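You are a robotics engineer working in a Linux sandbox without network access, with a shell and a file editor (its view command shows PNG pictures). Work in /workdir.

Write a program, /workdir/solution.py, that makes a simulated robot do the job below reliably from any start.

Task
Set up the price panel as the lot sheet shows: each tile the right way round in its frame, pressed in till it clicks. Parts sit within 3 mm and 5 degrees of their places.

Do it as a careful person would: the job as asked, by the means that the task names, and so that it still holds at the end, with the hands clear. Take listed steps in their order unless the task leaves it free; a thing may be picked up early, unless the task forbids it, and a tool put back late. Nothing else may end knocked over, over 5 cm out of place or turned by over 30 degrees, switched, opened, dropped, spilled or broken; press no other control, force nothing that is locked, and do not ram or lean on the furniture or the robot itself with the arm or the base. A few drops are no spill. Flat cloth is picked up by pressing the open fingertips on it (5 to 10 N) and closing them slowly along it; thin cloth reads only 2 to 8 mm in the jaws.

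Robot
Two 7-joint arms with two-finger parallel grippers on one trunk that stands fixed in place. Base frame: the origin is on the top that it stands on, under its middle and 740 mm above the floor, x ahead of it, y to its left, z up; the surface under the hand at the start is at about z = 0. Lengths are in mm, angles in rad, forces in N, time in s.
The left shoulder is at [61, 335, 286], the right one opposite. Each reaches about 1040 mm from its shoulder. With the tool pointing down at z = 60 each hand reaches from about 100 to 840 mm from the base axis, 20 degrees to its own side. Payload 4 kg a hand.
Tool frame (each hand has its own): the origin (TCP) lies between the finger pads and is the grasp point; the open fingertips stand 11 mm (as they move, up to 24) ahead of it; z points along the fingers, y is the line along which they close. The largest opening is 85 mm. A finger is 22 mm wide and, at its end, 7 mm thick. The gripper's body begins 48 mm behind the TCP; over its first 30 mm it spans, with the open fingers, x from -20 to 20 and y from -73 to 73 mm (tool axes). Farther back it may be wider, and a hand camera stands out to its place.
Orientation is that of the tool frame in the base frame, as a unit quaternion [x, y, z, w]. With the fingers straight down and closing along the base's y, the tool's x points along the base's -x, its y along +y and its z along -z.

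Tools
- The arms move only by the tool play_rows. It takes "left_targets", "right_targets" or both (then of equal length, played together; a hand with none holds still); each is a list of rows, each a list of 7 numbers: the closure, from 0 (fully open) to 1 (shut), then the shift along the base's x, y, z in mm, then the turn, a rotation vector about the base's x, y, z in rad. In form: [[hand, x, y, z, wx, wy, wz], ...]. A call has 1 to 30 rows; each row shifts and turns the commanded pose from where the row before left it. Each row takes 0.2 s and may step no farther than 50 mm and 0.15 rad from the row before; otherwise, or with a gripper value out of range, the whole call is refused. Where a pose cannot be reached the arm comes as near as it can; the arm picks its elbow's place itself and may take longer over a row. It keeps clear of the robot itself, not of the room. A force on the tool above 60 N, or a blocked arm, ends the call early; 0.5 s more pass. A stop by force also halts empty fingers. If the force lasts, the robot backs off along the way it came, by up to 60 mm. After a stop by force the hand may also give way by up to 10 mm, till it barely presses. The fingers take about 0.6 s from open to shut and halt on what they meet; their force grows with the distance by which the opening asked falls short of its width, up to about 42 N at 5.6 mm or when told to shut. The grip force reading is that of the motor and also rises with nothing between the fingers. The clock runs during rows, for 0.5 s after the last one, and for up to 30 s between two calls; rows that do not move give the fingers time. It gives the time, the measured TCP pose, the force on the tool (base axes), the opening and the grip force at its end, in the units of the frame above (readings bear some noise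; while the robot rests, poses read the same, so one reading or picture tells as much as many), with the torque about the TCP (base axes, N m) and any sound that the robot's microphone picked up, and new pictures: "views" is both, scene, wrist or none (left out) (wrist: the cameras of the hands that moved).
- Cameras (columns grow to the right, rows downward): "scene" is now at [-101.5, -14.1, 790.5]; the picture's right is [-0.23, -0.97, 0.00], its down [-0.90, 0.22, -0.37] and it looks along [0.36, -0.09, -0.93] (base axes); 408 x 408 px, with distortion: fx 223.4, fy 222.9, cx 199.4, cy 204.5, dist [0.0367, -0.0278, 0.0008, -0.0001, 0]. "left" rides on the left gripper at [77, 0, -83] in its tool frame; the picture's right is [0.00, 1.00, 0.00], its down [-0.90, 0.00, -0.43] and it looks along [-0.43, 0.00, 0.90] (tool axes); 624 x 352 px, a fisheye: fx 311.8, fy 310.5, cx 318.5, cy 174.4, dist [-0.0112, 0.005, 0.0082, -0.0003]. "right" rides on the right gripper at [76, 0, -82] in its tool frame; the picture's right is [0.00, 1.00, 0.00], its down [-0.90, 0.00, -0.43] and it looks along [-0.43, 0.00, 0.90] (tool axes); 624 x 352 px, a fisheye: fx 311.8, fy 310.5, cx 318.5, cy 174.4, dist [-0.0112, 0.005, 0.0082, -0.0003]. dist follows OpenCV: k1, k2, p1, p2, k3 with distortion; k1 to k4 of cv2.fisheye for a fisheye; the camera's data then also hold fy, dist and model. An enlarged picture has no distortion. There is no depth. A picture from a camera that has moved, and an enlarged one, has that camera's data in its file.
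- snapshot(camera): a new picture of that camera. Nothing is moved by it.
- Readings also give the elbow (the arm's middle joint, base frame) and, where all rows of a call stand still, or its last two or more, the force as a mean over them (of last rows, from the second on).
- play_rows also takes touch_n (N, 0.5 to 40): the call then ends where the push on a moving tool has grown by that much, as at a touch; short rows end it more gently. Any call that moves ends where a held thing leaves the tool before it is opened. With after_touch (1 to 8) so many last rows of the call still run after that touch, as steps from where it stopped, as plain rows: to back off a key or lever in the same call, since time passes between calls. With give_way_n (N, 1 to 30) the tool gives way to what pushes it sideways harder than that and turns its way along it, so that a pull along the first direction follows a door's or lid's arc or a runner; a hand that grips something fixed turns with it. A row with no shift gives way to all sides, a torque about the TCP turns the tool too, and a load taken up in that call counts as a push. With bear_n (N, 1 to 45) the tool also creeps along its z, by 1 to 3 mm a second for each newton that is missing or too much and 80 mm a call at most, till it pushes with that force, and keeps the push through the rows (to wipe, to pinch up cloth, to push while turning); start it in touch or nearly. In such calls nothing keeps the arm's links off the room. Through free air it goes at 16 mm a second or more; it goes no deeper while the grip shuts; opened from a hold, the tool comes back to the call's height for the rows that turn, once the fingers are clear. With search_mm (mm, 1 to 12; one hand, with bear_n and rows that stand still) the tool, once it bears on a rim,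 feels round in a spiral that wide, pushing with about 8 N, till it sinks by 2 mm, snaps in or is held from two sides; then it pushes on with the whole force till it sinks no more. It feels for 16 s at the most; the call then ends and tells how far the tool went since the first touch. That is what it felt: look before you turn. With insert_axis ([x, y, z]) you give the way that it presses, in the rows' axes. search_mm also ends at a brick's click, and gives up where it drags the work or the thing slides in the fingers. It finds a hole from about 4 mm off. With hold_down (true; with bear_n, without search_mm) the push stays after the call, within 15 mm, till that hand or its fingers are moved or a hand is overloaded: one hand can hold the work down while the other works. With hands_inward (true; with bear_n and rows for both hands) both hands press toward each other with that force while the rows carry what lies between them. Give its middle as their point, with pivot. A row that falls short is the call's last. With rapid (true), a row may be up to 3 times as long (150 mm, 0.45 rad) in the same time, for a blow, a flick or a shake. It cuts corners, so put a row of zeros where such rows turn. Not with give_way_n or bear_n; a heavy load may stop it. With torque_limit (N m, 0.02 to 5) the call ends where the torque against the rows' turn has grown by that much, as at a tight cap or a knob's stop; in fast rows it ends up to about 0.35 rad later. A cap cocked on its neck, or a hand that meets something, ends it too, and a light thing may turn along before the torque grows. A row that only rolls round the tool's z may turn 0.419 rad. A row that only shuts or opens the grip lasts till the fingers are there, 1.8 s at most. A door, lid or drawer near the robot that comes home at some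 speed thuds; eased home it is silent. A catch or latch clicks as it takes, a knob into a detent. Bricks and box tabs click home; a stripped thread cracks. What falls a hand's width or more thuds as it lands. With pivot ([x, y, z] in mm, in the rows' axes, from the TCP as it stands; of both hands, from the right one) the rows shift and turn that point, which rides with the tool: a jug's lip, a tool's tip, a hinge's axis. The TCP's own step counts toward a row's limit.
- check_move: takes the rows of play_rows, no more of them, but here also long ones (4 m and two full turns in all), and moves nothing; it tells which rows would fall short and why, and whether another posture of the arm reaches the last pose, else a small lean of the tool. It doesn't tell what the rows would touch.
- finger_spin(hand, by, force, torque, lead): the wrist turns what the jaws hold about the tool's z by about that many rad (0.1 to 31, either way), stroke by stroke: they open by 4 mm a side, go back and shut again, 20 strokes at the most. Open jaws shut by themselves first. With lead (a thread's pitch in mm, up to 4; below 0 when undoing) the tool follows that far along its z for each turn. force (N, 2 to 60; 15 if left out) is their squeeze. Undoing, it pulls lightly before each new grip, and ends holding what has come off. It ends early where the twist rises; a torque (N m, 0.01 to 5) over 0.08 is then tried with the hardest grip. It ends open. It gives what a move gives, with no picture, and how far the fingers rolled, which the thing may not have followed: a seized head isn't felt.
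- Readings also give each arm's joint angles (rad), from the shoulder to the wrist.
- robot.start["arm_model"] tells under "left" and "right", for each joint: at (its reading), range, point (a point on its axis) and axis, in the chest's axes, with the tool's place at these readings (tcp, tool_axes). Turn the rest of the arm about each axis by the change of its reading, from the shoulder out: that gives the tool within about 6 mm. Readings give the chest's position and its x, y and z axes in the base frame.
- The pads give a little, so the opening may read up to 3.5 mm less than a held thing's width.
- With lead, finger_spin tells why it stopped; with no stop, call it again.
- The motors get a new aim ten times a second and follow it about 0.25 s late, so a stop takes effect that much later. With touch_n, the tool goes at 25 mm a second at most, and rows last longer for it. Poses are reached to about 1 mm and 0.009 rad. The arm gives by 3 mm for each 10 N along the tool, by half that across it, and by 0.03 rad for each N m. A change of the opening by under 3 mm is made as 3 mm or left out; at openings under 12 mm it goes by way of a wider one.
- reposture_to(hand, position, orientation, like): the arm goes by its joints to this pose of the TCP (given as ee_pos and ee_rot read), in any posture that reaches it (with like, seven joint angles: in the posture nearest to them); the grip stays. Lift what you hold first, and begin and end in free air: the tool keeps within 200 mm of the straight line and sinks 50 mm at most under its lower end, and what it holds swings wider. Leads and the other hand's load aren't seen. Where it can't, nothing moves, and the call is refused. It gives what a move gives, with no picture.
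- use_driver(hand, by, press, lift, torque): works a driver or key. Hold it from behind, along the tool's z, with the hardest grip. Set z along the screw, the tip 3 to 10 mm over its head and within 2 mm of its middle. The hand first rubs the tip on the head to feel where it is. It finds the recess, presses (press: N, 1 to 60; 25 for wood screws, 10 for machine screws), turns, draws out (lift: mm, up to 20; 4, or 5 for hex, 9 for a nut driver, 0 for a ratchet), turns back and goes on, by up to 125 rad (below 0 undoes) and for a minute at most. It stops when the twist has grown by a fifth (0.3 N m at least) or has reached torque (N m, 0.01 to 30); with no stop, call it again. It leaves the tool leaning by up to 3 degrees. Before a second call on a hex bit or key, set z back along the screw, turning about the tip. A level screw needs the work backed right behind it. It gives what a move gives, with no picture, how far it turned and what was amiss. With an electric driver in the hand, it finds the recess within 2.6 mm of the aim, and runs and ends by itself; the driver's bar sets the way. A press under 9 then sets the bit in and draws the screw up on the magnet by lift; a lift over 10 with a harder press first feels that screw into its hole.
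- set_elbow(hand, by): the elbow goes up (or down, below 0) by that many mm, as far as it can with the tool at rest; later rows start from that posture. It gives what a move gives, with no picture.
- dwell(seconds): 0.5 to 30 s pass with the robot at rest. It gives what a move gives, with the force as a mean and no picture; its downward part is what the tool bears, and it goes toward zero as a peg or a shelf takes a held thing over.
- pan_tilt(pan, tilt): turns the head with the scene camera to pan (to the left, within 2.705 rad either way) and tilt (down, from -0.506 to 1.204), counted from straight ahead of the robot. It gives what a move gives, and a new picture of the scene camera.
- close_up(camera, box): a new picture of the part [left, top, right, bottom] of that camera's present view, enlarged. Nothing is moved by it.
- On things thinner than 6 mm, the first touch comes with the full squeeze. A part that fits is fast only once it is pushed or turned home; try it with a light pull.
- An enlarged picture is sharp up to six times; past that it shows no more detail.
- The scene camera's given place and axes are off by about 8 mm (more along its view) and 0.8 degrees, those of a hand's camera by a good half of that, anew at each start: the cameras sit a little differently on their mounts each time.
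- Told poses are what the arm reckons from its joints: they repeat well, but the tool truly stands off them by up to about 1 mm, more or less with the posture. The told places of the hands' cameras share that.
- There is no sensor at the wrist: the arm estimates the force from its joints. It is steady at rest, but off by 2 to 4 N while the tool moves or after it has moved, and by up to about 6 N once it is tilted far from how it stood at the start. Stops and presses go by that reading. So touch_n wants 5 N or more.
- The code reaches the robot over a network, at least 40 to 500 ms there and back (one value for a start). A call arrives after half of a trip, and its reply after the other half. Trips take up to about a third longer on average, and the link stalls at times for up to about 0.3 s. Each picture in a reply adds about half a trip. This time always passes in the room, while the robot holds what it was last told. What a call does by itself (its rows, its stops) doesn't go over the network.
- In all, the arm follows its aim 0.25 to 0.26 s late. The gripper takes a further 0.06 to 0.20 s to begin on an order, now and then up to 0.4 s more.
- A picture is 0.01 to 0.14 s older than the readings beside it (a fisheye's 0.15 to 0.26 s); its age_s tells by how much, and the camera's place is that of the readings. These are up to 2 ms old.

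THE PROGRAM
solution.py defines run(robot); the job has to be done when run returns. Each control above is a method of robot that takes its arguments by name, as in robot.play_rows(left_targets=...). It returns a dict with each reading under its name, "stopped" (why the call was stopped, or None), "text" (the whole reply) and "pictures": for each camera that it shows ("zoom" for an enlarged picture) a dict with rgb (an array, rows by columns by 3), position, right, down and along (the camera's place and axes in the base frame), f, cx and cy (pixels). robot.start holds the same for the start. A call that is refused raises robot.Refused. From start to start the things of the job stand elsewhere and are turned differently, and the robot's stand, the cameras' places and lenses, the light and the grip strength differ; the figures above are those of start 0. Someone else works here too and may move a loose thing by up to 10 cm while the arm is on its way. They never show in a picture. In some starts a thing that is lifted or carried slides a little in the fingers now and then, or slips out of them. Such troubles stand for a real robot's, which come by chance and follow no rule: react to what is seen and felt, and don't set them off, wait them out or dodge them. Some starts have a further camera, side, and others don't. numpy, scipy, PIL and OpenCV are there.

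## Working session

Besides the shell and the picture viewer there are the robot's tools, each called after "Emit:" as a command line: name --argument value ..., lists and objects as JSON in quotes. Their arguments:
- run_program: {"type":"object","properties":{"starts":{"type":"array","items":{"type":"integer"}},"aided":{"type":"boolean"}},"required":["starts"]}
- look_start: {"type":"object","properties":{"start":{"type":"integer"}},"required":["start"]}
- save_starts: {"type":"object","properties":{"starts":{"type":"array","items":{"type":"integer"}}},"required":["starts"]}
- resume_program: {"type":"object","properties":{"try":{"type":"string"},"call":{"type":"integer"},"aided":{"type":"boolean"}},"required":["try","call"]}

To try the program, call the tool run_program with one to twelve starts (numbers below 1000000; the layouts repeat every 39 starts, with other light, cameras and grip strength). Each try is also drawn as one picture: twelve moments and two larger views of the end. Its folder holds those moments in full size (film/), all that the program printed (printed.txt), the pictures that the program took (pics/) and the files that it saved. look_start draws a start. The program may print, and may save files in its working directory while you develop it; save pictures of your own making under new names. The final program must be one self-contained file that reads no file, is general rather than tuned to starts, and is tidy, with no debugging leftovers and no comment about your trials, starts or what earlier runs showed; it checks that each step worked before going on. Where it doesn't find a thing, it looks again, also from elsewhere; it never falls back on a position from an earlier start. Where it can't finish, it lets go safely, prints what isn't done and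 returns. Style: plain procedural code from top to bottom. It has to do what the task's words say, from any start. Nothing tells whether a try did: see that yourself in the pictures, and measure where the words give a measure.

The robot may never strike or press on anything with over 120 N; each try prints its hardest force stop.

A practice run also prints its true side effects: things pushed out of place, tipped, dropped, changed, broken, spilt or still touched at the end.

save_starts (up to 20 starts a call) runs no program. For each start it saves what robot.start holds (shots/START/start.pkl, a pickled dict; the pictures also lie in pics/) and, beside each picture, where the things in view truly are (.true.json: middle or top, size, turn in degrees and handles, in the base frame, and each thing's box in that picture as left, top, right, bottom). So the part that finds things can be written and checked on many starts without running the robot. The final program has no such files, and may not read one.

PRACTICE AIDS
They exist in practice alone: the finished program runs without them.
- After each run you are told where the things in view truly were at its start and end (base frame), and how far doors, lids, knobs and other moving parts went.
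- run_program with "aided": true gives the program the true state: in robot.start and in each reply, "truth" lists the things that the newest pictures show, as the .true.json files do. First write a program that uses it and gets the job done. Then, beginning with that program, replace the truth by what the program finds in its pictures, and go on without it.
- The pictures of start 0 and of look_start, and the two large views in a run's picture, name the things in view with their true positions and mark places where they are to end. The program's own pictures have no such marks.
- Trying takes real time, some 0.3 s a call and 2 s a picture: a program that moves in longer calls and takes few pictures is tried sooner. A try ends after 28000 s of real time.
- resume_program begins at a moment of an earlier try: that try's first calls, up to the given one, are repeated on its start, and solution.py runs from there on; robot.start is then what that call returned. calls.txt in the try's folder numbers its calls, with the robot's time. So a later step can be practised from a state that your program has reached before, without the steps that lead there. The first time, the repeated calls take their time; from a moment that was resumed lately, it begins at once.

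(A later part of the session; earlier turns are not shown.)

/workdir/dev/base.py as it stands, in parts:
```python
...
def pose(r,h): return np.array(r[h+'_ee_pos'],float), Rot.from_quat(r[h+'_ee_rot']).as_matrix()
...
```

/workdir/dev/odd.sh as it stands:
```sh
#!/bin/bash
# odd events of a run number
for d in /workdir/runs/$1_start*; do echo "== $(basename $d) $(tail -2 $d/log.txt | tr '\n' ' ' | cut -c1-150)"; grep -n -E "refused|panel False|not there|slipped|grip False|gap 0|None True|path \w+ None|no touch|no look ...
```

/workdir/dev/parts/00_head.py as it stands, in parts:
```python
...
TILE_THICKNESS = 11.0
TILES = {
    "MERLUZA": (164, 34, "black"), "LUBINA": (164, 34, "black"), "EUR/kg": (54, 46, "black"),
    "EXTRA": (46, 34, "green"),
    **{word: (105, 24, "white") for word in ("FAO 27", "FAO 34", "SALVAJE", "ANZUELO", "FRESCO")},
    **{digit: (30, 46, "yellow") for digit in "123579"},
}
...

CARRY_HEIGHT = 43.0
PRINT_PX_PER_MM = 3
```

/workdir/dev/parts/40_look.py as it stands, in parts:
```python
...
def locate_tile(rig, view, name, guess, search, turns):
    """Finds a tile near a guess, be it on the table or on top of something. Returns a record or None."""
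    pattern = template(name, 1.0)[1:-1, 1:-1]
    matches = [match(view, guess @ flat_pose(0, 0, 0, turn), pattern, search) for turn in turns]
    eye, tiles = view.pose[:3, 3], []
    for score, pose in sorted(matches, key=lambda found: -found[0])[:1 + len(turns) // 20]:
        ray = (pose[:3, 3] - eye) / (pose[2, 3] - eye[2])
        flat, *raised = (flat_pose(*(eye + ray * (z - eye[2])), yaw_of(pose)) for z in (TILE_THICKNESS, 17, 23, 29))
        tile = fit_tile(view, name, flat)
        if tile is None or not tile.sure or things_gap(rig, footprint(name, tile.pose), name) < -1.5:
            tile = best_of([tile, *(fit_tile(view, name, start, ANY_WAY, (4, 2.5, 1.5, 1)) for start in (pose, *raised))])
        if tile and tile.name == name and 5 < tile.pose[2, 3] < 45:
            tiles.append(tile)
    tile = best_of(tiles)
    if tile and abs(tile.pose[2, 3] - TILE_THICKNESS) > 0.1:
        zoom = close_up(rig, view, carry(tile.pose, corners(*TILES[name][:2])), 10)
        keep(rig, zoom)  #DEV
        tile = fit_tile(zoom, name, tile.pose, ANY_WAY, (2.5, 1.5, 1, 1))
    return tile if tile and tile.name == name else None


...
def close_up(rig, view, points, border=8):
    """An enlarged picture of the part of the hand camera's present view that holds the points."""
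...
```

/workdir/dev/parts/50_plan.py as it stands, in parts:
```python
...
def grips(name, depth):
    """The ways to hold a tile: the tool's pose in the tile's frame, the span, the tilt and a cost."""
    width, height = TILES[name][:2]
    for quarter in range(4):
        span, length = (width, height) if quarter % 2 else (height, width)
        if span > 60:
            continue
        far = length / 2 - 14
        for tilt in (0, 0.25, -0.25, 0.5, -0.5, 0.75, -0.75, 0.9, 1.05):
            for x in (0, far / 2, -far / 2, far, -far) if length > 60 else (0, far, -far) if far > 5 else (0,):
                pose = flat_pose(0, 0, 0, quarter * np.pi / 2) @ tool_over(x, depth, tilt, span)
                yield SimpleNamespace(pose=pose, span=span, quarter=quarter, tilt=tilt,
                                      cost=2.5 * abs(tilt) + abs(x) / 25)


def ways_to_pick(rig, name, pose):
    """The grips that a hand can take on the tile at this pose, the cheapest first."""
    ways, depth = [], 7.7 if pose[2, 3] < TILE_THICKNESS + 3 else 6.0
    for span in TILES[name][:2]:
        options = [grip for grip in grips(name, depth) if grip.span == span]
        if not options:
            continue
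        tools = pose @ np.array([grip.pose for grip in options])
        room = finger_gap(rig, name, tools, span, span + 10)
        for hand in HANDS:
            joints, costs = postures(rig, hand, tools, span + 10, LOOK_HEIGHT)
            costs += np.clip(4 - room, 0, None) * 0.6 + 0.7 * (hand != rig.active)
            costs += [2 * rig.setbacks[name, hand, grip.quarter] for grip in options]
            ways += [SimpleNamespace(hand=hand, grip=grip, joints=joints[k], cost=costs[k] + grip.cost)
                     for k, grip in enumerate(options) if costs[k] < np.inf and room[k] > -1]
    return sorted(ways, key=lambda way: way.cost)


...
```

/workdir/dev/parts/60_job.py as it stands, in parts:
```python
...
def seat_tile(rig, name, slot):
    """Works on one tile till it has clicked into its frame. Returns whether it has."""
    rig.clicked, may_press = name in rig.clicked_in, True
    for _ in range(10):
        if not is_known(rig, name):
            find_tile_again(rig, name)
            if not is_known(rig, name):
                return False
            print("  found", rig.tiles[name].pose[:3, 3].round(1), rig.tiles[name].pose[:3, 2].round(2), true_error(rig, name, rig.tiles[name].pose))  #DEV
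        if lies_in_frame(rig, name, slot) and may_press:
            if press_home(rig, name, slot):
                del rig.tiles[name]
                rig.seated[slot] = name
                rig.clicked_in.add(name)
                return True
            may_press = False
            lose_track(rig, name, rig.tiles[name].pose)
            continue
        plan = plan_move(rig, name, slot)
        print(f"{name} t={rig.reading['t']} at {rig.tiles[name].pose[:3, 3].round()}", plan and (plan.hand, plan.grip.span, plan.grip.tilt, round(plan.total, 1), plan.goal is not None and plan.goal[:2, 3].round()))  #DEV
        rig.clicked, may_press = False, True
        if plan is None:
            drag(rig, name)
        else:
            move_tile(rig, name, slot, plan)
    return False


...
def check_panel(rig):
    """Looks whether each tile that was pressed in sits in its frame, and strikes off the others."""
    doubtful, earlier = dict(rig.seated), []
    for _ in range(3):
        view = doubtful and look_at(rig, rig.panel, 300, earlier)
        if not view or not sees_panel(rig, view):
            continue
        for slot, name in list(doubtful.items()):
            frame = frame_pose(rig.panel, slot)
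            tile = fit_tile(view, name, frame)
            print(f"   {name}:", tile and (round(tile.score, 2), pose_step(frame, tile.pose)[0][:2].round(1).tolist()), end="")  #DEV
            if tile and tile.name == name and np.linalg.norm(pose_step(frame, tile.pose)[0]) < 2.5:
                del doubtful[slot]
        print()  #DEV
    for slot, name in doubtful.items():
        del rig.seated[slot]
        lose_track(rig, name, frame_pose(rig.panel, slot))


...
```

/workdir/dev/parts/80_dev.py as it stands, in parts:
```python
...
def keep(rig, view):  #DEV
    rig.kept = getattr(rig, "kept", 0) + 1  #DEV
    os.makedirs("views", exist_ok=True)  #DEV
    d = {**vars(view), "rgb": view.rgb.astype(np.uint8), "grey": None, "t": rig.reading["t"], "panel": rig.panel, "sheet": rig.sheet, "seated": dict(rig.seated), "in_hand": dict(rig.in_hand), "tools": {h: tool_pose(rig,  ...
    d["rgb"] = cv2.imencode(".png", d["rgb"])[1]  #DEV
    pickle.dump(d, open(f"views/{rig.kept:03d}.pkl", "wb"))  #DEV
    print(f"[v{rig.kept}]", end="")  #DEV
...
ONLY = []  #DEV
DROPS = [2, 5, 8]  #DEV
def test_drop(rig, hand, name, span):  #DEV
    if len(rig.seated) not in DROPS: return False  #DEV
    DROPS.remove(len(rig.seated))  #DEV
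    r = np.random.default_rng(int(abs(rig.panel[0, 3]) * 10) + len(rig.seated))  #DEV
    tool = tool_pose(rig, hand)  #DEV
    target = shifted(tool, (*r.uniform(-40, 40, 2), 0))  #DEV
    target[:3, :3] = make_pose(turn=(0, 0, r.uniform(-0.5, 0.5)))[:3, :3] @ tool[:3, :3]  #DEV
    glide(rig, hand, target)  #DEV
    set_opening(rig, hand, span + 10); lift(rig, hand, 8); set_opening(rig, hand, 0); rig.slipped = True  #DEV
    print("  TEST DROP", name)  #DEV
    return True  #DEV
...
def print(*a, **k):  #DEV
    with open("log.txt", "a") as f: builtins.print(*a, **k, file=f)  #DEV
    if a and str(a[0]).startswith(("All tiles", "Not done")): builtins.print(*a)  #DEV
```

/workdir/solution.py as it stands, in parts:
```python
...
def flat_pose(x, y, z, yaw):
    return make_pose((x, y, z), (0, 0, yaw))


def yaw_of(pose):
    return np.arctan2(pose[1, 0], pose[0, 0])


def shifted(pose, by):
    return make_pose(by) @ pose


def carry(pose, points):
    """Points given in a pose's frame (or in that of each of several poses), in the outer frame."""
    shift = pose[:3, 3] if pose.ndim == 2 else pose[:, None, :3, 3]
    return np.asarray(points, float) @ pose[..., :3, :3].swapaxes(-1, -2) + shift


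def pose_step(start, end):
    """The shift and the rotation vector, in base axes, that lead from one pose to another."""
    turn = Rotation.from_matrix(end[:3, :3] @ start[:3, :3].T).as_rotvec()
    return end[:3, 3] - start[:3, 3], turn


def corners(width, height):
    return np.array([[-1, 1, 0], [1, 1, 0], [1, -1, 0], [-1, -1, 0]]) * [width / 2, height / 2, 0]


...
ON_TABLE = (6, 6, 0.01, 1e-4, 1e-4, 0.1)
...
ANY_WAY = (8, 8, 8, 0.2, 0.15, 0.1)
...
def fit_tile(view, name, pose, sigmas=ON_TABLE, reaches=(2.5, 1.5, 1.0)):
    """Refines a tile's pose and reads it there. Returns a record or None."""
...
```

```bash
cd /workdir && for d in runs/015_start*; do echo "== $d"; grep -n -A6 "TEST DROP" $d/log.txt | grep -E "TEST DROP|found" | cut -c1-170; done; echo; dev/odd.sh 015 | head -90
```

```text
== runs/015_start12
67:  TEST DROP MERLUZA
71-[v25][v26]  found [314.5 -37.8  21.2] [0.01 0.09 1.  ] ERR [-0.5, -0.8, -0.3] 0.8 tilt 6
106:  TEST DROP FRESCO
110-[v39][v40]  found [ 384.7 -109.    30.2] [0. 0. 1.] ERR [0.7, -0.0, -0.3] -0.0 tilt 0
139:  TEST DROP ANZUELO
143-[v52][v53]  found [ 342.9 -112.9   29.2] [0.01 0.02 1.  ] ERR [-0.1, -1.9, -1.3] 0.8 tilt 0
== runs/015_start13
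53:  TEST DROP EXTRA
57-[v18][v19]  found [ 378.4 -231.8   22.3] [-0.01 -0.    1.  ] ERR [-0.6, -0.8, -0.2] 0.1 tilt 0
87:  TEST DROP ANZUELO
91-[v31][v32]  found [279.  -81.3  20.9] [ 0.02 -0.01  1.  ] ERR [-1.0, -0.3, -1.6] 0.5 tilt 0
121:  TEST DROP 9
125-[v44][v45]  found [ 191.5 -105.5   17.8] [-0.18 -0.    0.98] ERR [-2.5, 0.5, -2.7] 0.4 tilt 10
== runs/015_start15
57:  TEST DROP 9
156:  TEST DROP SALVAJE
160-[v61][v62]  found [ 235.3 -130.7   26.5] [ 0.02 -0.1   1.  ] ERR [1.3, -0.7, -0.0] -0.4 tilt 6
193:  TEST DROP 2
197-[v74][v75]  found [150.5 -49.4  21.7] [-0.01  0.02  1.  ] ERR [0.5, 0.6, -0.8] 0.1 tilt 0
== runs/015_start16
65:  TEST DROP SALVAJE
69-[v24][v25]  found [ 300.3 -161.2   21.4] [-0.01  0.01  1.  ] ERR [0.3, -0.2, -1.1] 0.5 tilt 0
99:  TEST DROP 5
103-[v37][v38]  found [ 251.5 -124.    27.6] [-0.2   0.01  0.98] ERR [-0.5, -3.0, 1.1] -0.1 tilt 11
152:  TEST DROP EUR/kg
156-[v54][v55]  found [ 253.6 -162.8   30.6] [-0.01  0.02  1.  ] ERR [-0.4, -1.8, 0.1] -0.2 tilt 0
== runs/015_start17
66:  TEST DROP FRESCO
70-[v24][v25]  found [ 238.2 -183.9   21.5] [ 0.01 -0.    1.  ] ERR [0.2, 0.1, -1.0] 0.3 tilt 0
109:  TEST DROP EXTRA
113-[v39][v40]  found [ 326.8 -206.4   30.1] [-0.01 -0.    1.  ] ERR [0.8, -0.4, -0.4] -0.1 tilt 0
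142:  TEST DROP 5
146-[v52][v53]  found [ 224.5 -201.5   22.6] [-0.01 -0.01  1.  ] ERR [-1.5, -0.5, 0.1] -0.2 tilt 0
== runs/015_start8
59:  TEST DROP EXTRA
63-[v18][v19]  found [ 335.5 -217.2   22.4] [-0.04 -0.02  1.  ] ERR [0.5, -0.2, -0.1] 0.2 tilt 0
93:  TEST DROP SALVAJE
97-[v31][v32]  found [ 302.1 -168.8   20.7] [-0.1   0.01  0.99] ERR [-1.9, 0.2, -0.8] 0.5 tilt 8
125:  TEST DROP EUR/kg
129-[v44][v45]  found [ 212.7 -175.7   25.3] [-0.17 -0.04  0.98] ERR [-1.3, 0.3, -0.2] 0.0 tilt 10

== 015_start12 All tiles are pressed into their frames. t 723.5 
6:    off posture left [ 0.    0.    0.    0.4   0.    1.5  -0.78] [ 0.3  -0.01  0.29  0.41  0.01  1.5  -0.79]
68:MERLUZA has slipped out of the fingers
71:[v25][v26]  found [314.5 -37.8  21.2] [0.01 0.09 1.  ] ERR [-0.5, -0.8, -0.3] 0.8 tilt 6
73:    off posture right [ 0.    0.    0.    0.4   0.    1.5  -0.92] [ 0.5  -0.01  0.47  0.41  0.03  1.5  -0.93]
74:[v27][v28]  seen 0.99 off [0.6 2.2 1.1] [-0.4 -0.2 -0.4] room 9.0 ERR [0.1, 1.4, 0.8] 0.4 tilt 6
76:[v29][v30]  held 499/1 [-0.63  0.16  0.01] [ 0.   -0.    0.01] ERR [0.3, 0.1, 1.0] 0.7 tilt 1
107:FRESCO has slipped out of the fingers
110:[v39][v40]  found [ 384.7 -109.    30.2] [0. 0. 1.] ERR [0.7, -0.0, -0.3] -0.0 tilt 0
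140:ANZUELO has slipped out of the fingers
143:[v52][v53]  found [ 342.9 -112.9   29.2] [0.01 0.02 1.  ] ERR [-0.1, -1.9, -1.3] 0.8 tilt 0
145:    off posture right [ 0.    0.    0.    0.4   0.    1.5  -1.93] [ 0.33 -0.    0.32  0.4   0.01  1.51 -1.93]
166:[v62][v63]  held 500/1 [-0.09 -1.6   0.63] [0.01 0.   0.  ] ERR [-0.5, -1.6, 0.9] 0.6 tilt 1
== 015_start13 All tiles are pressed into their frames. t 683.3 
54:EXTRA has slipped out of the fingers
57:[v18][v19]  found [ 378.4 -231.8   22.3] [-0.01 -0.    1.  ] ERR [-0.6, -0.8, -0.2] 0.1 tilt 0
88:ANZUELO has slipped out of the fingers
91:[v31][v32]  found [279.  -81.3  20.9] [ 0.02 -0.01  1.  ] ERR [-1.0, -0.3, -1.6] 0.5 tilt 0
122:9 has slipped out of the fingers
125:[v44][v45]  found [ 191.5 -105.5   17.8] [-0.18 -0.    0.98] ERR [-2.5, 0.5, -2.7] 0.4 tilt 10
127:[v46][v47]  seen 1.00 off [-0.7 -0.6  1.3] [-0.1  0.1  0.1] room 19.9 ERR [-3.2, -0.1, -1.4] 0.5 tilt 10
129:[v48][v49]  held 500/1 [-0.68 -0.66  1.2 ] [-0.02  0.   -0.  ] ERR [-2.0, 0.0, 0.5] 0.2 tilt 1
== 015_start15 Not done: 9 is not in its frame t 1503.7 
7:    off posture left [ 0.   0.   0.   0.4  0.   1.5 -2.7] [ 0.43 -0.01  0.42  0.41  0.    1.5  -2.7 ]
58:9 has slipped out of the fingers
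67:    off posture left [ 0.   0.   0.   0.4  0.   1.5 -2.5] [ 0.3  -0.    0.3   0.4   0.01  1.51 -2.5 ]
84:    off posture right [-0.6  -0.01  0.06  2.11  0.01  1.09 -0.47] [-0.28 -0.02  0.37  2.12  0.01  1.09 -0.48]
119:  grip False gap 64.5 at [ 1.3  1.4 12.9]
121:[v48]  found [ 429.9 -244.4   11. ] [-0. -0.  1.] ERR [0.9, 0.6, 0.0] 0.4 tilt 0
142:  grip False gap 34.0 at [0.8 0.8 6.7]
144:[v56]  found [356.3 364.7  11. ] [-0.  0.  1.] ERR [1.3, 1.7, -0.0] -0.2 tilt 0
157:SALVAJE has slipped out of the fingers
160:[v61][v62]  found [ 235.3 -130.7   26.5] [ 0.02 -0.1   1.  ] ERR [1.3, -0.7, -0.0] -0.4 tilt 6
162:[v63][v64]  seen 0.99 off [-1.  -0.4  0.9] [ 0.1 -1.1 -0.1] room 9.2 ERR [0.3, -1.0, 0.9] -0.5 tilt 6
165:[v65][v66]  held 499/1 [ 0.25 -0.54  0.61] [-0.  0.  0.] ERR [-0.3, -0.3, 1.5] -0.6 tilt 1
179:    off posture left [ 0.    0.    0.    0.4   0.    1.5  -1.46] [ 0.43 -0.    0.43  0.39  0.    1.52 -1.46]
194:2 has slipped out of the fingers
197:[v74][v75]  found [150.5 -49.4  21.7] [-0.01  0.02  1.  ] ERR [0.5, 0.6, -0.8] 0.1 tilt 0
202:[v76][v77]  found [150.5 -49.6  22.2] [ 0.02 -0.02  1.  ] ERR [0.5, 0.4, -0.3] 0.1 tilt 0
206:[v78][v79]  found [150.5 -49.6  22.2] [ 0.02 -0.02  1.  ] ERR [0.5, 0.4, -0.3] 0.1 tilt 0
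210:[v80][v81]  found [150.5 -49.6  22.2] [ 0.02 -0.02  1.  ] ERR [0.5, 0.4, -0.3] 0.1 tilt 0
215:[v82][v83]  found [150.7 -49.4  21.7] [-0.01  0.    1.  ] ERR [0.7, 0.6, -0.8] 0.1 tilt 0
220:[v84][v85]  found [150.7 -49.4  21.8] [-0.03  0.01  1.  ] ERR [0.7, 0.6, -0.7] 0.2 tilt 0
225:[v86][v87]  found [150.7 -49.4  22. ] [ 0.01 -0.01  1.  ] ERR [0.7, 0.6, -0.5] 0.1 tilt 0
229:[v88][v89]  found [150.6 -49.4  22.1] [ 0.02 -0.01  1.  ] ERR [0.6, 0.6, -0.4] 0.1 tilt 0
234:[v90][v91]  found [151.1 -49.4  21.7] [0.01 0.01 1.  ] ERR [1.1, 0.6, -0.8] 0.1 tilt 0
253:[v97][v98]  found [150.6 -50.1  21.9] [ 0.03 -0.02  1.  ] ERR [0.6, -0.1, -0.6] 0.1 tilt 0
257:[v99][v100]  found [150.6 -50.3  21.8] [ 0.02 -0.    1.  ] ERR [0.6, -0.3, -0.7] 0.1 tilt 0
261:[v101][v102]  found [150.6 -50.3  21.8] [ 0.02 -0.    1.  ] ERR [0.6, -0.3, -0.7] 0.1 tilt 0
265:[v103][v104]  found [150.5 -50.2  21.8] [ 0.02 -0.    1.  ] ERR [0.5, -0.2, -0.7] 0.1 tilt 0
269:[v105][v106]  found [150.5 -50.2  21.9] [ 0.02 -0.    1.  ] ERR [0.5, -0.2, -0.6] 0.1 tilt 0
273:[v107][v108]  found [150.5 -50.2  21.9] [ 0.02 -0.    1.  ] ERR [0.5, -0.2, -0.6] 0.1 tilt 0
277:[v109][v110]  found [150.5 -50.3  21.9] [ 0.02 -0.    1.  ] ERR [0.5, -0.3, -0.6] 0.1 tilt 0
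281:[v111][v112]  found [150.5 -50.2  21.9] [ 0.02 -0.    1.  ] ERR [0.5, -0.2, -0.6] 0.1 tilt 0
285:[v113][v114]  found [150.5 -50.2  21.8] [ 0.02 -0.    1.  ] ERR [0.5, -0.2, -0.7] 0.1 tilt 0
289:[v115][v116]  found [150.7 -49.8  22.2] [-0. -0.  1.] ERR [0.7, 0.2, -0.3] 0.2 tilt 0
293:[v117][v118]  found [ 150.2 -143.2   30.4] [-0.07 -0.06  1.  ] ERR [91.2, -11.2, 19.4] 169.9 tilt 180
295:[v119][v120]  seen 0.88 off [ 0.9 -1.7 -9.5] [-4.6  0.1  0.7] room 0.8 ERR [92.2, -12.9, 10.0] 170.6 tilt 180
297:[v121][v122]  seen 0.87 off [0.  2.7 4.2] [2.1 4.7 2. ] room 1.3 ERR [92.2, -10.2, 14.2] 172.6 tilt 180
298:  grip True gap 0.0 at [ 2.2 -0.7  2.4]
300:[v123][v124]  found [ 150.8 -144.8   28.8] [0.17 0.19 0.97] ERR [91.8, -12.8, 17.8] 170.0 tilt 180
302:[v125][v126]  seen 0.89 off [-0.8 -1.8 -7.1] [11.2 -3.6  1.8] room 1.7 ERR [91.0, -14.6, 10.7] 171.4 tilt 180
305:[v127][v128]  not there 0.8554250001907349
307:[v129][v130]  found [ 150.5 -145.8   29.4] [0.15 0.18 0.97] ERR [91.5, -13.8, 18.4] 169.7 tilt 180
309:[v131][v132]  seen 0.88 off [ 0.3 -2.1 -3.1] [ 7.4 -4.6  1.1] room 2.7 ERR [91.8, -15.9, 15.3] 170.3 tilt 180
311:[v133][v134]  seen 0.88 off [-0.2 -0.6 -0.7] [ 0.5 -0.7 -0.1] room 2.5 ERR [91.6, -16.4, 14.6] 170.2 tilt 180
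312:  grip True gap 0.0 at [ 2.4 -0.5  2.3]
314:[v135][v136]  found [ 150.3 -146.2   29.7] [0.14 0.18 0.97] ERR [91.3, -14.2, 18.7] 170.1 tilt 180
316:[v137][v138]  seen 0.88 off [ 1.4  3.4 -4.5] [ 11.3 -10.4  -0.4] room 0.8 ERR [92.7, -10.9, 14.2] 168.9 tilt 180
318:[v139][v140]  seen 0.88 off [-0.5  0.1  0.1] [-0.4  0.   0.1] room 0.6 ERR [92.2, -10.7, 14.3] 169.0 tilt 180
319:  grip True gap 0.0 at [-0.8 -0.5  2.4]
321:[v141][v142]  found [ 151.  -146.1   28.2] [0.19 0.16 0.97] ERR [92.0, -14.1, 17.2] 170.1 tilt 180
323:[v143][v144]  seen 0.88 off [-0.1 -1.7 -2.4] [ 6.7 -6.7  1.1] room 2.4 ERR [91.9, -15.8, 14.8] 170.5 tilt 180
326:[v145][v146]  seen 0.88 off [-0.4 -0.5 -0.2] [ 0.6 -1.  -0.2] room 2.1 ERR [91.5, -16.3, 14.5] 170.2 tilt 180
327:  grip True gap 0.0 at [ 2.3 -1.2  2.6]
331:[v148][v149]  found [150.5 -49.5  22. ] [ 0.02 -0.01  1.  ] ERR [0.5, 0.5, -0.5] -0.7 tilt 0
346:[v155][v156]  found [ 150.6 -146.2   28.2] [0.18 0.16 0.97] ERR [91.6, -14.2, 17.2] 170.3 tilt 180
348:[v157][v158]  seen 0.87 off [ 1.1  3.9 -3.6] [  9.9 -11.8  -0.7] room 0.4 ERR [92.7, -10.2, 13.5] 168.7 tilt 180
350:[v159][v160]  seen 0.88 off [-1.7 -6.1  0.7] [-2.8  4.4  1.3] room 1.9 ERR [91.0, -16.4, 14.3] 170.1 tilt 180
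351:  grip True gap 0.0 at [ 2.9 -0.6  2.8]
353:[v161][v162]  found [ 150.1 -145.9   28.9] [0.16 0.17 0.97] ERR [91.1, -13.9, 17.9] 169.9 tilt 180
355:[v163][v164]  seen 0.87 off [ 1.8  3.3 -2.8] [ 10.9 -11.1  -0.4] room 0.6 ERR [92.8, -10.6, 15.1] 168.7 tilt 180
358:[v165][v166]  seen 0.88 off [-0.6  0.1 -0.6] [0.  0.  0.8] room 0.5 ERR [92.2, -10.5, 14.5] 169.5 tilt 180
359:  grip True gap 0.0 at [-1.2 -0.8  2.3]
361:[v167][v168]  found [ 151.  -145.8   28.8] [0.19 0.17 0.97] ERR [92.0, -13.8, 17.8] 169.6 tilt 180
363:[v169][v170]  seen 0.87 off [ 1.   3.6 -4.1] [ 10.5 -12.5   0.2] room 0.4 ERR [93.0, -10.2, 13.7] 168.8 tilt 180
365:[v171][v172]  seen 0.88 off [-1.9 -6.   0.5] [-2.3  4.1  0.8] room 1.6 ERR [91.1, -16.2, 14.2] 169.6 tilt 180
366:  grip True gap 0.0 at [1.9 0.1 2.8]
368:[v173][v174]  found [ 150.  -146.1   27.2] [0.19 0.15 0.97] ERR [91.0, -14.1, 16.2] 170.2 tilt 180
370:[v175][v176]  seen 0.87 off [ 2.1  4.3 -2. ] [  9.9 -12.5  -0.5] room -0.4 ERR [93.0, -9.8, 14.2] 169.0 tilt 180
```

```bash
cd /workdir && sed -n '52,80p;190,240p;326,346p' runs/015_start15/log.txt | cut -c1-190
```

```text
  top 20.1     187.0 None ['heard: snap']
  bear 30: top 18.7 F [-0.5, -5.8, 30.1]
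9 t=188.1 at [ 256. -321.   11.] ('left', 30, 0, 1.5, False)
[v20]  seen 0.99 off [ 2.9  0.5 -0. ] [-0.  -0.   0.9] room 34.2 ERR [0.6, -0.8, -0.0] -0.6 tilt 0
  grip True gap 30.0 at [ 0.   0.7 -0.4]
  TEST DROP 9
9 has slipped out of the fingers
  laid False [ 113.  -118.7   51.4]
  look left at [ 113. -119.   11.] cost 0.4 t=231.9
[v21][v22]  look left at [ 113. -119.   11.] cost 2.0 t=241.9
[v23][v24]  look left at [ 113. -119.   11.] cost 2.1 t=251.5
[v25][v26]  missing ['9']
  look left at [239. 273.  11.] cost 0.2 t=262.3
    settled by [ 0.  -0.4 -0.1]
[v27]  missing ['9']
    off posture left [ 0.   0.   0.   0.4  0.   1.5 -2.5] [ 0.3  -0.    0.3   0.4   0.01  1.51 -2.5 ]
  look right at [ 167. -483.   11.] cost 1.6 t=283.6
[v28]  missing ['9']
  look right at [ 419. -375.   11.] cost 0.3 t=291.6
    settled by [-0.2 -0.4  0.1]
[v29]  missing ['9']
  look right at [455.  57.  11.] cost 0.5 t=299.6
[v30]  missing ['9']
  look right at [-13. 345.  11.] cost 2.5 t=308.2
    settled by [-0.2 -0.3 -0.4]
[v31]  missing ['9']
  look right at [167. 417.  11.] cost 1.2 t=319.0
[v32]  missing ['9']
  look right at [383. 417.  11.] cost 0.9 t=324.5
  grip True gap 46.0 at [ 0.7 -0.4 -0.3]
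    carry attempt 8
    path left 6 True
  TEST DROP 2
2 has slipped out of the fingers
  laid False [150.1 -45.1  51.3]
  look left at [150. -45.  11.] cost 0.2 t=905.3
[v74][v75]  found [150.5 -49.4  21.7] [-0.01  0.02  1.  ] ERR [0.5, 0.6, -0.8] 0.1 tilt 0
2 t=908.1 at [151. -49.  22.] None
  drag inf None None
  look left at [151. -49.  11.] cost 0.1 t=912.8
    settled by [ 0.  -0.3  0. ]
[v76][v77]  found [150.5 -49.6  22.2] [ 0.02 -0.02  1.  ] ERR [0.5, 0.4, -0.3] 0.1 tilt 0
2 t=914.0 at [151. -50.  22.] None
  drag inf None None
  look left at [151. -50.  11.] cost 0.0 t=918.8
[v78][v79]  found [150.5 -49.6  22.2] [ 0.02 -0.02  1.  ] ERR [0.5, 0.4, -0.3] 0.1 tilt 0
2 t=920.0 at [151. -50.  22.] None
  drag inf None None
  look left at [151. -50.  11.] cost 0.1 t=924.7
[v80][v81]  found [150.5 -49.6  22.2] [ 0.02 -0.02  1.  ] ERR [0.5, 0.4, -0.3] 0.1 tilt 0
2 t=926.0 at [151. -50.  22.] None
  drag inf None None
  look left at [151. -50.  11.] cost 0.2 t=932.2
    settled by [0.1 0.2 0.2]
[v82][v83]  found [150.7 -49.4  21.7] [-0.01  0.    1.  ] ERR [0.7, 0.6, -0.8] 0.1 tilt 0
2 t=933.5 at [151. -49.  22.] None
  drag inf None None
  look left at [151. -49.  11.] cost 0.2 t=938.1
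    settled by [-0.2 -0.1 -0.3]
[v84][v85]  found [150.7 -49.4  21.8] [-0.03  0.01  1.  ] ERR [0.7, 0.6, -0.7] 0.2 tilt 0
2 t=939.3 at [151. -49.  22.] None
  drag inf None None
  look left at [151. -49.  11.] cost 0.2 t=945.2
    settled by [ 0.  -0.3  0. ]
[v86][v87]  found [150.7 -49.4  22. ] [ 0.01 -0.01  1.  ] ERR [0.7, 0.6, -0.5] 0.1 tilt 0
2 t=946.4 at [151. -49.  22.] None
  drag inf None None
  look left at [151. -49.  11.] cost 0.1 t=951.2
[v88][v89]  found [150.6 -49.4  22.1] [ 0.02 -0.01  1.  ] ERR [0.6, 0.6, -0.4] 0.1 tilt 0
2 t=952.4 at [151. -49.  22.] None
  drag inf None None
  look left at [151. -49.  11.] cost 0.2 t=958.6
    settled by [0.1 0.2 0.2]
[v90][v91]  found [151.1 -49.4  21.7] [0.01 0.01 1.  ] ERR [1.1, 0.6, -0.8] 0.1 tilt 0
2 t=959.8 at [151. -49.  22.] None
  drag inf None None
5 t=959.8 at [ 151. -300.   11.] ('left', 30, -0.25, 4.6, array([ 266., -299.]))
[v92]  seen 0.99 off [0.9 0.6 0. ] [-0.  -0.   0.3] room 29.1 ERR [-0.0, -0.4, 0.0] 0.2 tilt 0
  grip True gap 30.0 at [ 0.  -0.3  0. ]
  laid True [ 266.  -299.3   11.2]
[v145][v146]  seen 0.88 off [-0.4 -0.5 -0.2] [ 0.6 -1.  -0.2] room 2.1 ERR [91.5, -16.3, 14.5] 170.2 tilt 180
  grip True gap 0.0 at [ 2.3 -1.2  2.6]
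  look left at [ 222. -105.    8.] cost 0.3 t=1246.0
[v147]   MERLUZA: (0.99, [0.5, 0.3])   FAO 27: (0.99, [0.1, 0.5])   EUR/kg: (0.97, [-0.3, -0.4])   FRESCO: (0.98, [-0.1, -0.5])   ANZUELO: (0.97, [-0.1, 0.4])   SALVAJE: (0.98, [0.0, -0.3]) 
  look left at [151. -50.  11.] cost 0.4 t=1253.6
[v148][v149]  found [150.5 -49.5  22. ] [ 0.02 -0.01  1.  ] ERR [0.5, 0.5, -0.5] -0.7 tilt 0
2 t=1254.9 at [151. -50.  22.] ('left', 30, 0.5, 5.6, array([386.,  90.]))
[v150][v151]  seen 0.99 off [-0.3  0.3  1. ] [ 0.1 -0.4  0.1] room 2.9 ERR [0.2, 0.8, 0.5] -0.7 tilt 0
  grip True gap 30.4 at [ 0.7  0.6 -0.3]
  laid True [386.  90.  12.]
2 t=1282.6 at [386.  90.  11.] ('left', 46, 0, 2.4, False)
[v152]  seen 1.00 off [-0.3 -0.8  0. ] [0.  0.  1.7] room 40.7 ERR [0.7, 0.1, 0.0] -0.3 tilt 0
  grip True gap 46.0 at [-0.8 -0.1  0.3]
    settled by [ 0.3  0.  -0.1]
[v153][v154]  held 500/1 [-1.02 -0.95  1.17] [ 0.    0.01 -0.  ] ERR [0.0, 0.5, 1.3] 0.2 tilt 0
  panel [array([-0.557, -0.556,  1.457]), array([ 0.001,  0.001, -0.   ])] ERR [0.2, -0.1, 1.5] -0.7 tilt 0 [0.96, 0.94, 0.97]
  set in: proud 0.8
  top 20.3     1321.3 None ['heard: snap']
  bear 30: top 19.2 F [-1.1, 6.1, 29.6]
  look left at [ 151. -148.   11.] cost 0.2 t=1325.6
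[v155][v156]  found [ 150.6 -146.2   28.2] [0.18 0.16 0.97] ERR [91.6, -14.2, 17.2] 170.3 tilt 180
```

```bash
cd /workdir && cat dev/views.py; python dev/views.py 015_start15 17 18 19 20 74 75 117 118 119
```

```text
import sys,pickle; sys.path.insert(0,'/workdir/dev')
from vis import *
np.set_printoptions(precision=3,suppress=True,linewidth=170)
def load(run,k):
    d=pickle.load(open(f'/workdir/runs/{run}/views/{k:03d}.pkl','rb'))
    d['rgb']=cv2.imdecode(d['rgb'],1).astype(np.float32); d['grey']=d['rgb'][...,:2].mean(2)
    return SimpleNamespace(**d)
def save(v,path,scale=2):
    cv2.imwrite(path,cv2.resize(v.rgb[...,::-1].clip(0,255).astype(np.uint8),None,fx=scale,fy=scale,interpolation=cv2.INTER_CUBIC))
def sheet(run,ks,path,cols=3):
    ims=[]
    for k in ks:
        v=load(run,k); im=v.rgb[...,::-1].astype(np.uint8)
        if im.shape[0]!=352:
            s=min(352/im.shape[0],624/im.shape[1]); r=cv2.resize(im,None,fx=s,fy=s,interpolation=cv2.INTER_AREA); im=np.zeros((352,624,3),np.uint8); im[:r.shape[0],:r.shape[1]]=r
        im=im.copy(); cv2.putText(im,f'{k} t={v.t}',(5,20),0,.6,(0,0,255),2); ims.append(im)
    while len(ims)%cols: ims.append(ims[0]*0)
    cv2.imwrite(path,np.vstack([np.hstack(ims[i:i+cols]) for i in range(0,len(ims),cols)]))
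if __name__=='__main__':
    sheet(sys.argv[1],[int(a) for a in sys.argv[2:]],'/tmp/sheet.png',3 if len(sys.argv)>6 else 2)
```

```bash
cd /workdir && python dev/views.py 015_start15 21 22 23 25 74 75 117 118 119
```

```text
(no output)
```

View /tmp/sheet.png

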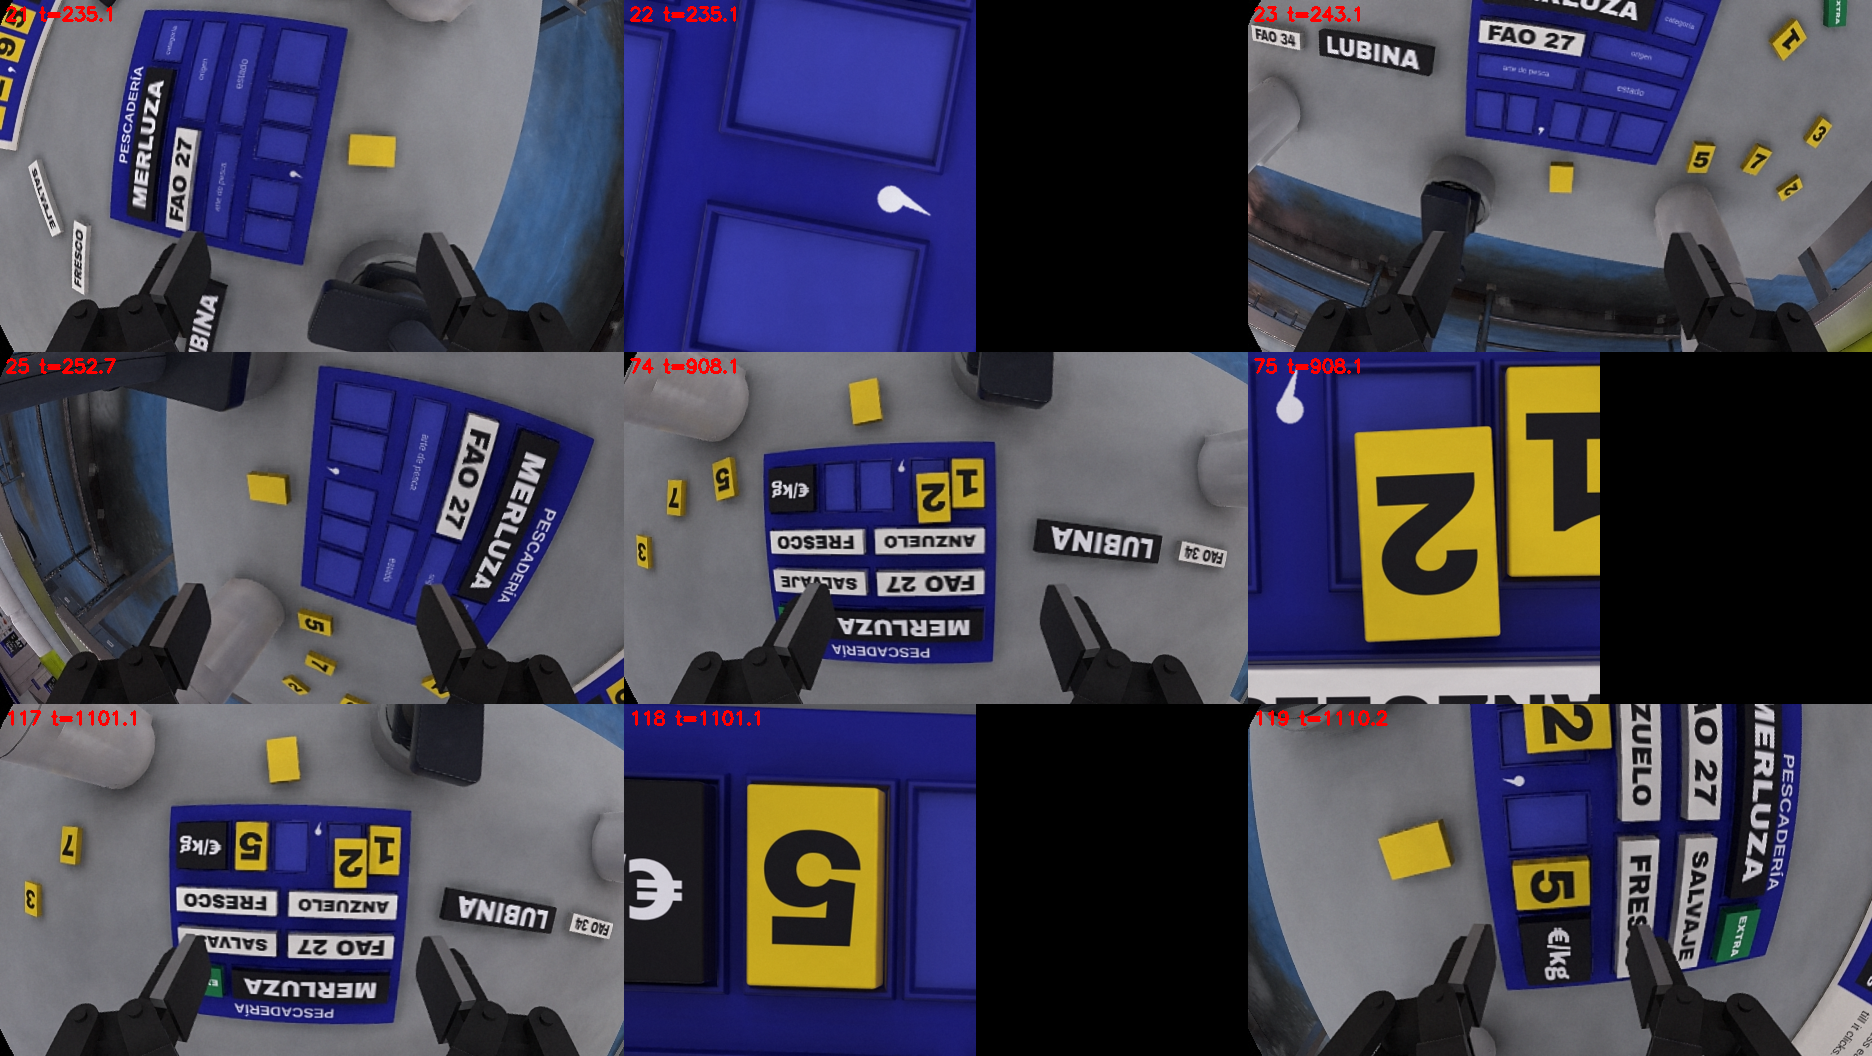

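```bash
cd /workdir && for r in 011 012 013 014 015; do for d in runs/${r}_start*; do f=$d/log.txt; [ -f $f ] || f=$d/printed.txt; a=$(grep -c "slipped" $f); b=$(grep -c "TEST DROP" $f); c=$(grep -c "grip True" $f); [ $a -gt $b ] && echo "$d slips $((a-b)) grips $c"; done; done; echo; cat runs/01[345]_start*/log.txt runs/013_start*/printed.txt 2>/dev/null | grep -o "seen [01]\.[0-9]*" | sort | uniq -c; grep -h -B3 -A3 "left the tool" runs/01[34]_start*/{log,printed}.txt 2>/dev/null | cut -c1-200
```

```text
runs/013_start26 slips 2 grips 13
runs/014_start3 slips 2 grips 13
runs/015_start16 slips 2 grips 16
runs/015_start17 slips 1 grips 16

      5 seen 0.87
     13 seen 0.88
      1 seen 0.89
     20 seen 0.98
    224 seen 0.99
     87 seen 1.00
FAO 27 t=225.7 at [290. 303.  11.] ('right', 24, 0, 0.5, False)
[v24]  seen 0.99 off [-0.7  0.3  0. ] [-0. -0.  0.] room 25.1 ERR [1.2, -0.8, 0.0] -0.5 tilt 0
  grip True gap 23.9 at [ 0.8 -0.5  0.7]
     241.9 stopped in row 2 (right hand): the held thing left the tool; the commanded pose is now the measured one []
FAO 27 has slipped out of the fingers
  look right at [289. 303.  11.] cost 0.3 t=245.3
[v25]  found [289.7 303.4  11. ] [ 0. -0.  1.] ERR [0.7, -0.6, -0.0] -0.4 tilt 0
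--
SALVAJE t=410.2 at [451. 218.  11.] ('left', 24, 0, 1.4, False)
[v38]  seen 0.98 off [-1.8 -1.3  0. ] [-0.   0.  -0.2] room 87.6 ERR [0.0, -1.8, 0.0] 0.2 tilt 0
  grip True gap 23.9 at [0.1 0.4 0.3]
     429.0 stopped (left hand): the held thing left the tool; the commanded pose is now the measured one []
    off posture left [ 1.11  0.82  0.01  1.45 -0.01  0.87  0.53] [ 0.6   0.68  0.    1.78 -0.01  0.68 -0.82]
SALVAJE has slipped out of the fingers
  laid False [440.8  70.3  42.4]
--
9 t=203.3 at [ 260. -348.   11.] ('left', 46, 0, 0.5, False)
[v21]  seen 0.99 off [-3.5  1.3 -0. ] [-0.  -0.   0.4] room 27.8 ERR [0.5, -0.3, -0.0] 0.8 tilt 0
  grip True gap 46.4 at [-0.1 -0.5 -0.5]
     218.0 stopped in row 2 (left hand): the held thing left the tool; the commanded pose is now the measured one []
9 has slipped out of the fingers
  look left at [ 256. -346.   11.] cost 0.1 t=220.7
[v22]  found [ 255.8 -346.9   11. ] [-0.  0.  1.] ERR [0.8, 1.1, -0.0] -0.8 tilt 0
--
FAO 27 t=256.9 at [404. 353.  11.] ('left', 24, 0, 0.6, False)
[v26]  seen 0.99 off [-0.8  1.6 -0. ] [-0.  -0.   0.8] room 97.0 ERR [-0.6, 1.4, -0.0] 0.8 tilt 0
  grip True gap 23.9 at [-0.7 -0.3 -0.7]
     273.1 stopped in row 2 (left hand): the held thing left the tool; the commanded pose is now the measured one []
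FAO 27 has slipped out of the fingers
  look left at [403. 354.  11.] cost 0.5 t=279.2
[v27]  found [403.  354.7  11. ] [0. 0. 1.] ERR [0.0, 0.7, -0.0] 0.3 tilt 0
```

```bash
cd /workdir && grep -h -o "held [0-9]*/[0-9]* \[[^]]*\] \[[^]]*\]" runs/01[345]_start*/{log,printed}.txt 2>/dev/null | python3 -c "
import sys,re
import numpy as np
R=[]
for l in sys.stdin:
    v=[float(x) for x in re.findall(r'-?\d+\.?\d*',l)]
    R.append(v)
R=np.array(R); print(len(R))
print(np.percentile(R[:,0],[0,1,5,25,50]))
big=R[(np.abs(R[:,2:5]).max(1)>2.5)|(np.abs(R[:,5:]).max(1)>0.06)]
print(big)
"; sed -n 112,122p runs/015_start15/log.txt | cut -c1-170;  sed -n 138,145p runs/015_start15/log.txt | cut -c1-170
```

```text
288
[466.   496.35 498.   499.   500.  ]
[[ 4.99e+02  1.00e+00 -5.70e-01  1.20e+00 -3.18e+00 -0.00e+00 -1.00e-02
  -0.00e+00]
 [ 5.00e+02  1.00e+00 -5.40e-01  8.60e-01 -2.74e+00 -1.00e-02  0.00e+00
   0.00e+00]
 [ 4.98e+02  1.00e+00  8.20e-01 -1.62e+00 -4.03e+00  0.00e+00 -1.40e-01
   0.00e+00]
 [ 5.00e+02  1.00e+00  2.54e+00  3.30e-01  1.54e+00  0.00e+00  0.00e+00
   0.00e+00]
 [ 5.00e+02  1.00e+00  3.10e-01 -1.06e+00 -4.07e+00 -0.00e+00  1.20e-01
   1.00e-02]
 [ 5.00e+02  1.00e+00  2.74e+00 -1.30e-01  3.90e-01 -0.00e+00  1.00e-02
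  -1.00e-02]]
[v44]  missing ['9']
  look left at [-85. -15.  11.] cost 1.8 t=470.8
    settled by [ 0.6 -0.6  0.1]
[v45]  missing ['9']
  look left at [-157.  597.   11.] cost 3.0 t=488.1
[v46]EUR/kg t=489.3 at [ 428. -244.   11.] ('left', 54, 0, 0.9, False)
[v47]  seen 0.99 off [ 2.8 -0.1  0. ] [ 0.  -0.   0.1] room 45.2 ERR [1.6, 0.9, 0.0] -0.1 tilt 0
  grip False gap 64.5 at [ 1.3  1.4 12.9]
  look left at [ 431. -244.   11.] cost 0.5 t=519.9
[v48]  found [ 429.9 -244.4   11. ] [-0. -0.  1.] ERR [0.9, 0.6, 0.0] 0.4 tilt 0
EUR/kg t=522.2 at [ 430. -244.   11.] ('left', 46, 0, 0.7, False)
  top 20.4     591.5 None ['heard: snap']
  bear 30: top 19.1 F [-4.9, 10.1, 29.7]
ANZUELO t=592.7 at [386. 323.  11.] ('left', 24, 0, 1.4, False)
[v55]  seen 0.98 off [1.3 0.9 0. ] [-0.  -0.  -0.4] room 173.6 ERR [1.3, 1.3, 0.0] -0.8 tilt 0
  grip False gap 34.0 at [0.8 0.8 6.7]
  look left at [387. 324.  11.] cost 0.3 t=615.6
[v56]  found [356.3 364.7  11. ] [-0.  0.  1.] ERR [1.3, 1.7, -0.0] -0.2 tilt 0
ANZUELO t=618.3 at [356. 365.  11.] ('left', 24, 0, 2.4, False)
```

```bash
cd /workdir && python3 - <<'P'
p='dev/parts/40_look.py'
s=open(p).read()
old='''    if tile and abs(tile.pose[2, 3] - TILE_THICKNESS) > 0.1:
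        zoom = close_up(rig, view, carry(tile.pose, corners(*TILES[name][:2])), 10)
        keep(rig, zoom)  #DEV
        tile = fit_tile(zoom, name, tile.pose, ANY_WAY, (2.5, 1.5, 1, 1))
    return tile if tile and tile.name == name else None
'''
new='''    raised = tile and abs(tile.pose[2, 3] - TILE_THICKNESS) > 0.1
    if tile and (raised or tile.score < TRUE_LIKENESS):
        zoom = close_up(rig, view, carry(tile.pose, corners(*TILES[name][:2])), 10)
        keep(rig, zoom)  #DEV
        tile = fit_tile(zoom, name, tile.pose, ANY_WAY if raised else ON_TABLE, (2.5, 1.5, 1, 1))
    if tile and tile.score < 0.97: print("  likeness", name, tile.name, round(tile.score, 3))  #DEV
    return tile if tile and tile.name == name and tile.score >= TRUE_LIKENESS else None
'''
assert old in s
s=s.replace(old,new)
s=s.replace('''        flat, *raised = (flat_pose(*(eye + ray * (z - eye[2])), yaw_of(pose)) for z in (TILE_THICKNESS, 17, 23, 29))''','''        flat, *higher = (flat_pose(*(eye + ray * (z - eye[2])), yaw_of(pose)) for z in (TILE_THICKNESS, 17, 23, 29))''').replace('for start in (pose, *raised))','for start in (pose, *higher))')
open(p,'w').write(s)
p='dev/parts/00_head.py'
s=open(p).read()
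s=s.replace('''CARRY_HEIGHT = 43.0
''','''# A face has to match its print this well before it is gripped: a 5 on its head is much like a 9.
TRUE_LIKENESS = 0.93

CARRY_HEIGHT = 43.0
''')
open(p,'w').write(s)
p='dev/parts/50_plan.py'
s=open(p).read()
s=s.replace('''                                      cost=2.5 * abs(tilt) + abs(x) / 25)''','''                                      cost=2.5 * abs(tilt) + abs(x) / 25 + 0.8 * max(0, 6 - depth))''')
s=s.replace('''    ways, depth = [], 7.7 if pose[2, 3] < TILE_THICKNESS + 3 else 6.0
''','''    ways, depths = [], [7.7] if pose[2, 3] < TILE_THICKNESS + 3 else [6.0, 4.0, 2.3]
''').replace('options = [grip for grip in grips(name, depth) if grip.span == span]','options = [grip for depth in depths for grip in grips(name, depth) if grip.span == span]')
open(p,'w').write(s)
p='dev/parts/60_job.py'
s=open(p).read()
s=s.replace("if tile and tile.name == name and np.linalg.norm(pose_step(frame, tile.pose)[0]) < 2.5:","if tile and tile.sure and tile.name == name and np.linalg.norm(pose_step(frame, tile.pose)[0]) < 2.5:")
s=s.replace("plan and (plan.hand, plan.grip.span, plan.grip.tilt, round(plan.total, 1),","plan and (plan.hand, plan.grip.span, plan.grip.tilt, round(plan.grip.cost, 1), round(plan.total, 1),")
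open(p,'w').write(s)
p='dev/parts/80_dev.py'
s=open(p).read()
s=s.replace("DROPS = [2, 5, 8]","DROPS = [4, 6, 7, 8, 9, 10]")
s=s.replace("target = shifted(tool, (*r.uniform(-40, 40, 2), 0))  #DEV","k = r.choice([0.15, 0.3, 0.6]); target = shifted(tool, (*r.uniform(-40, 40, 2) * k, 0))  #DEV")
s=s.replace("r.uniform(-0.5, 0.5))","k * r.uniform(-0.5, 0.5))")
open(p,'w').write(s)
P
dev/build.sh solution.py dev/parts/[0-9]* && python3 -c "import ast;ast.parse(open('solution.py').read())"; sed -i 's/|  found"/|  found|likeness|broke off|drag"/' dev/odd.sh
```

```text
(no output)
```

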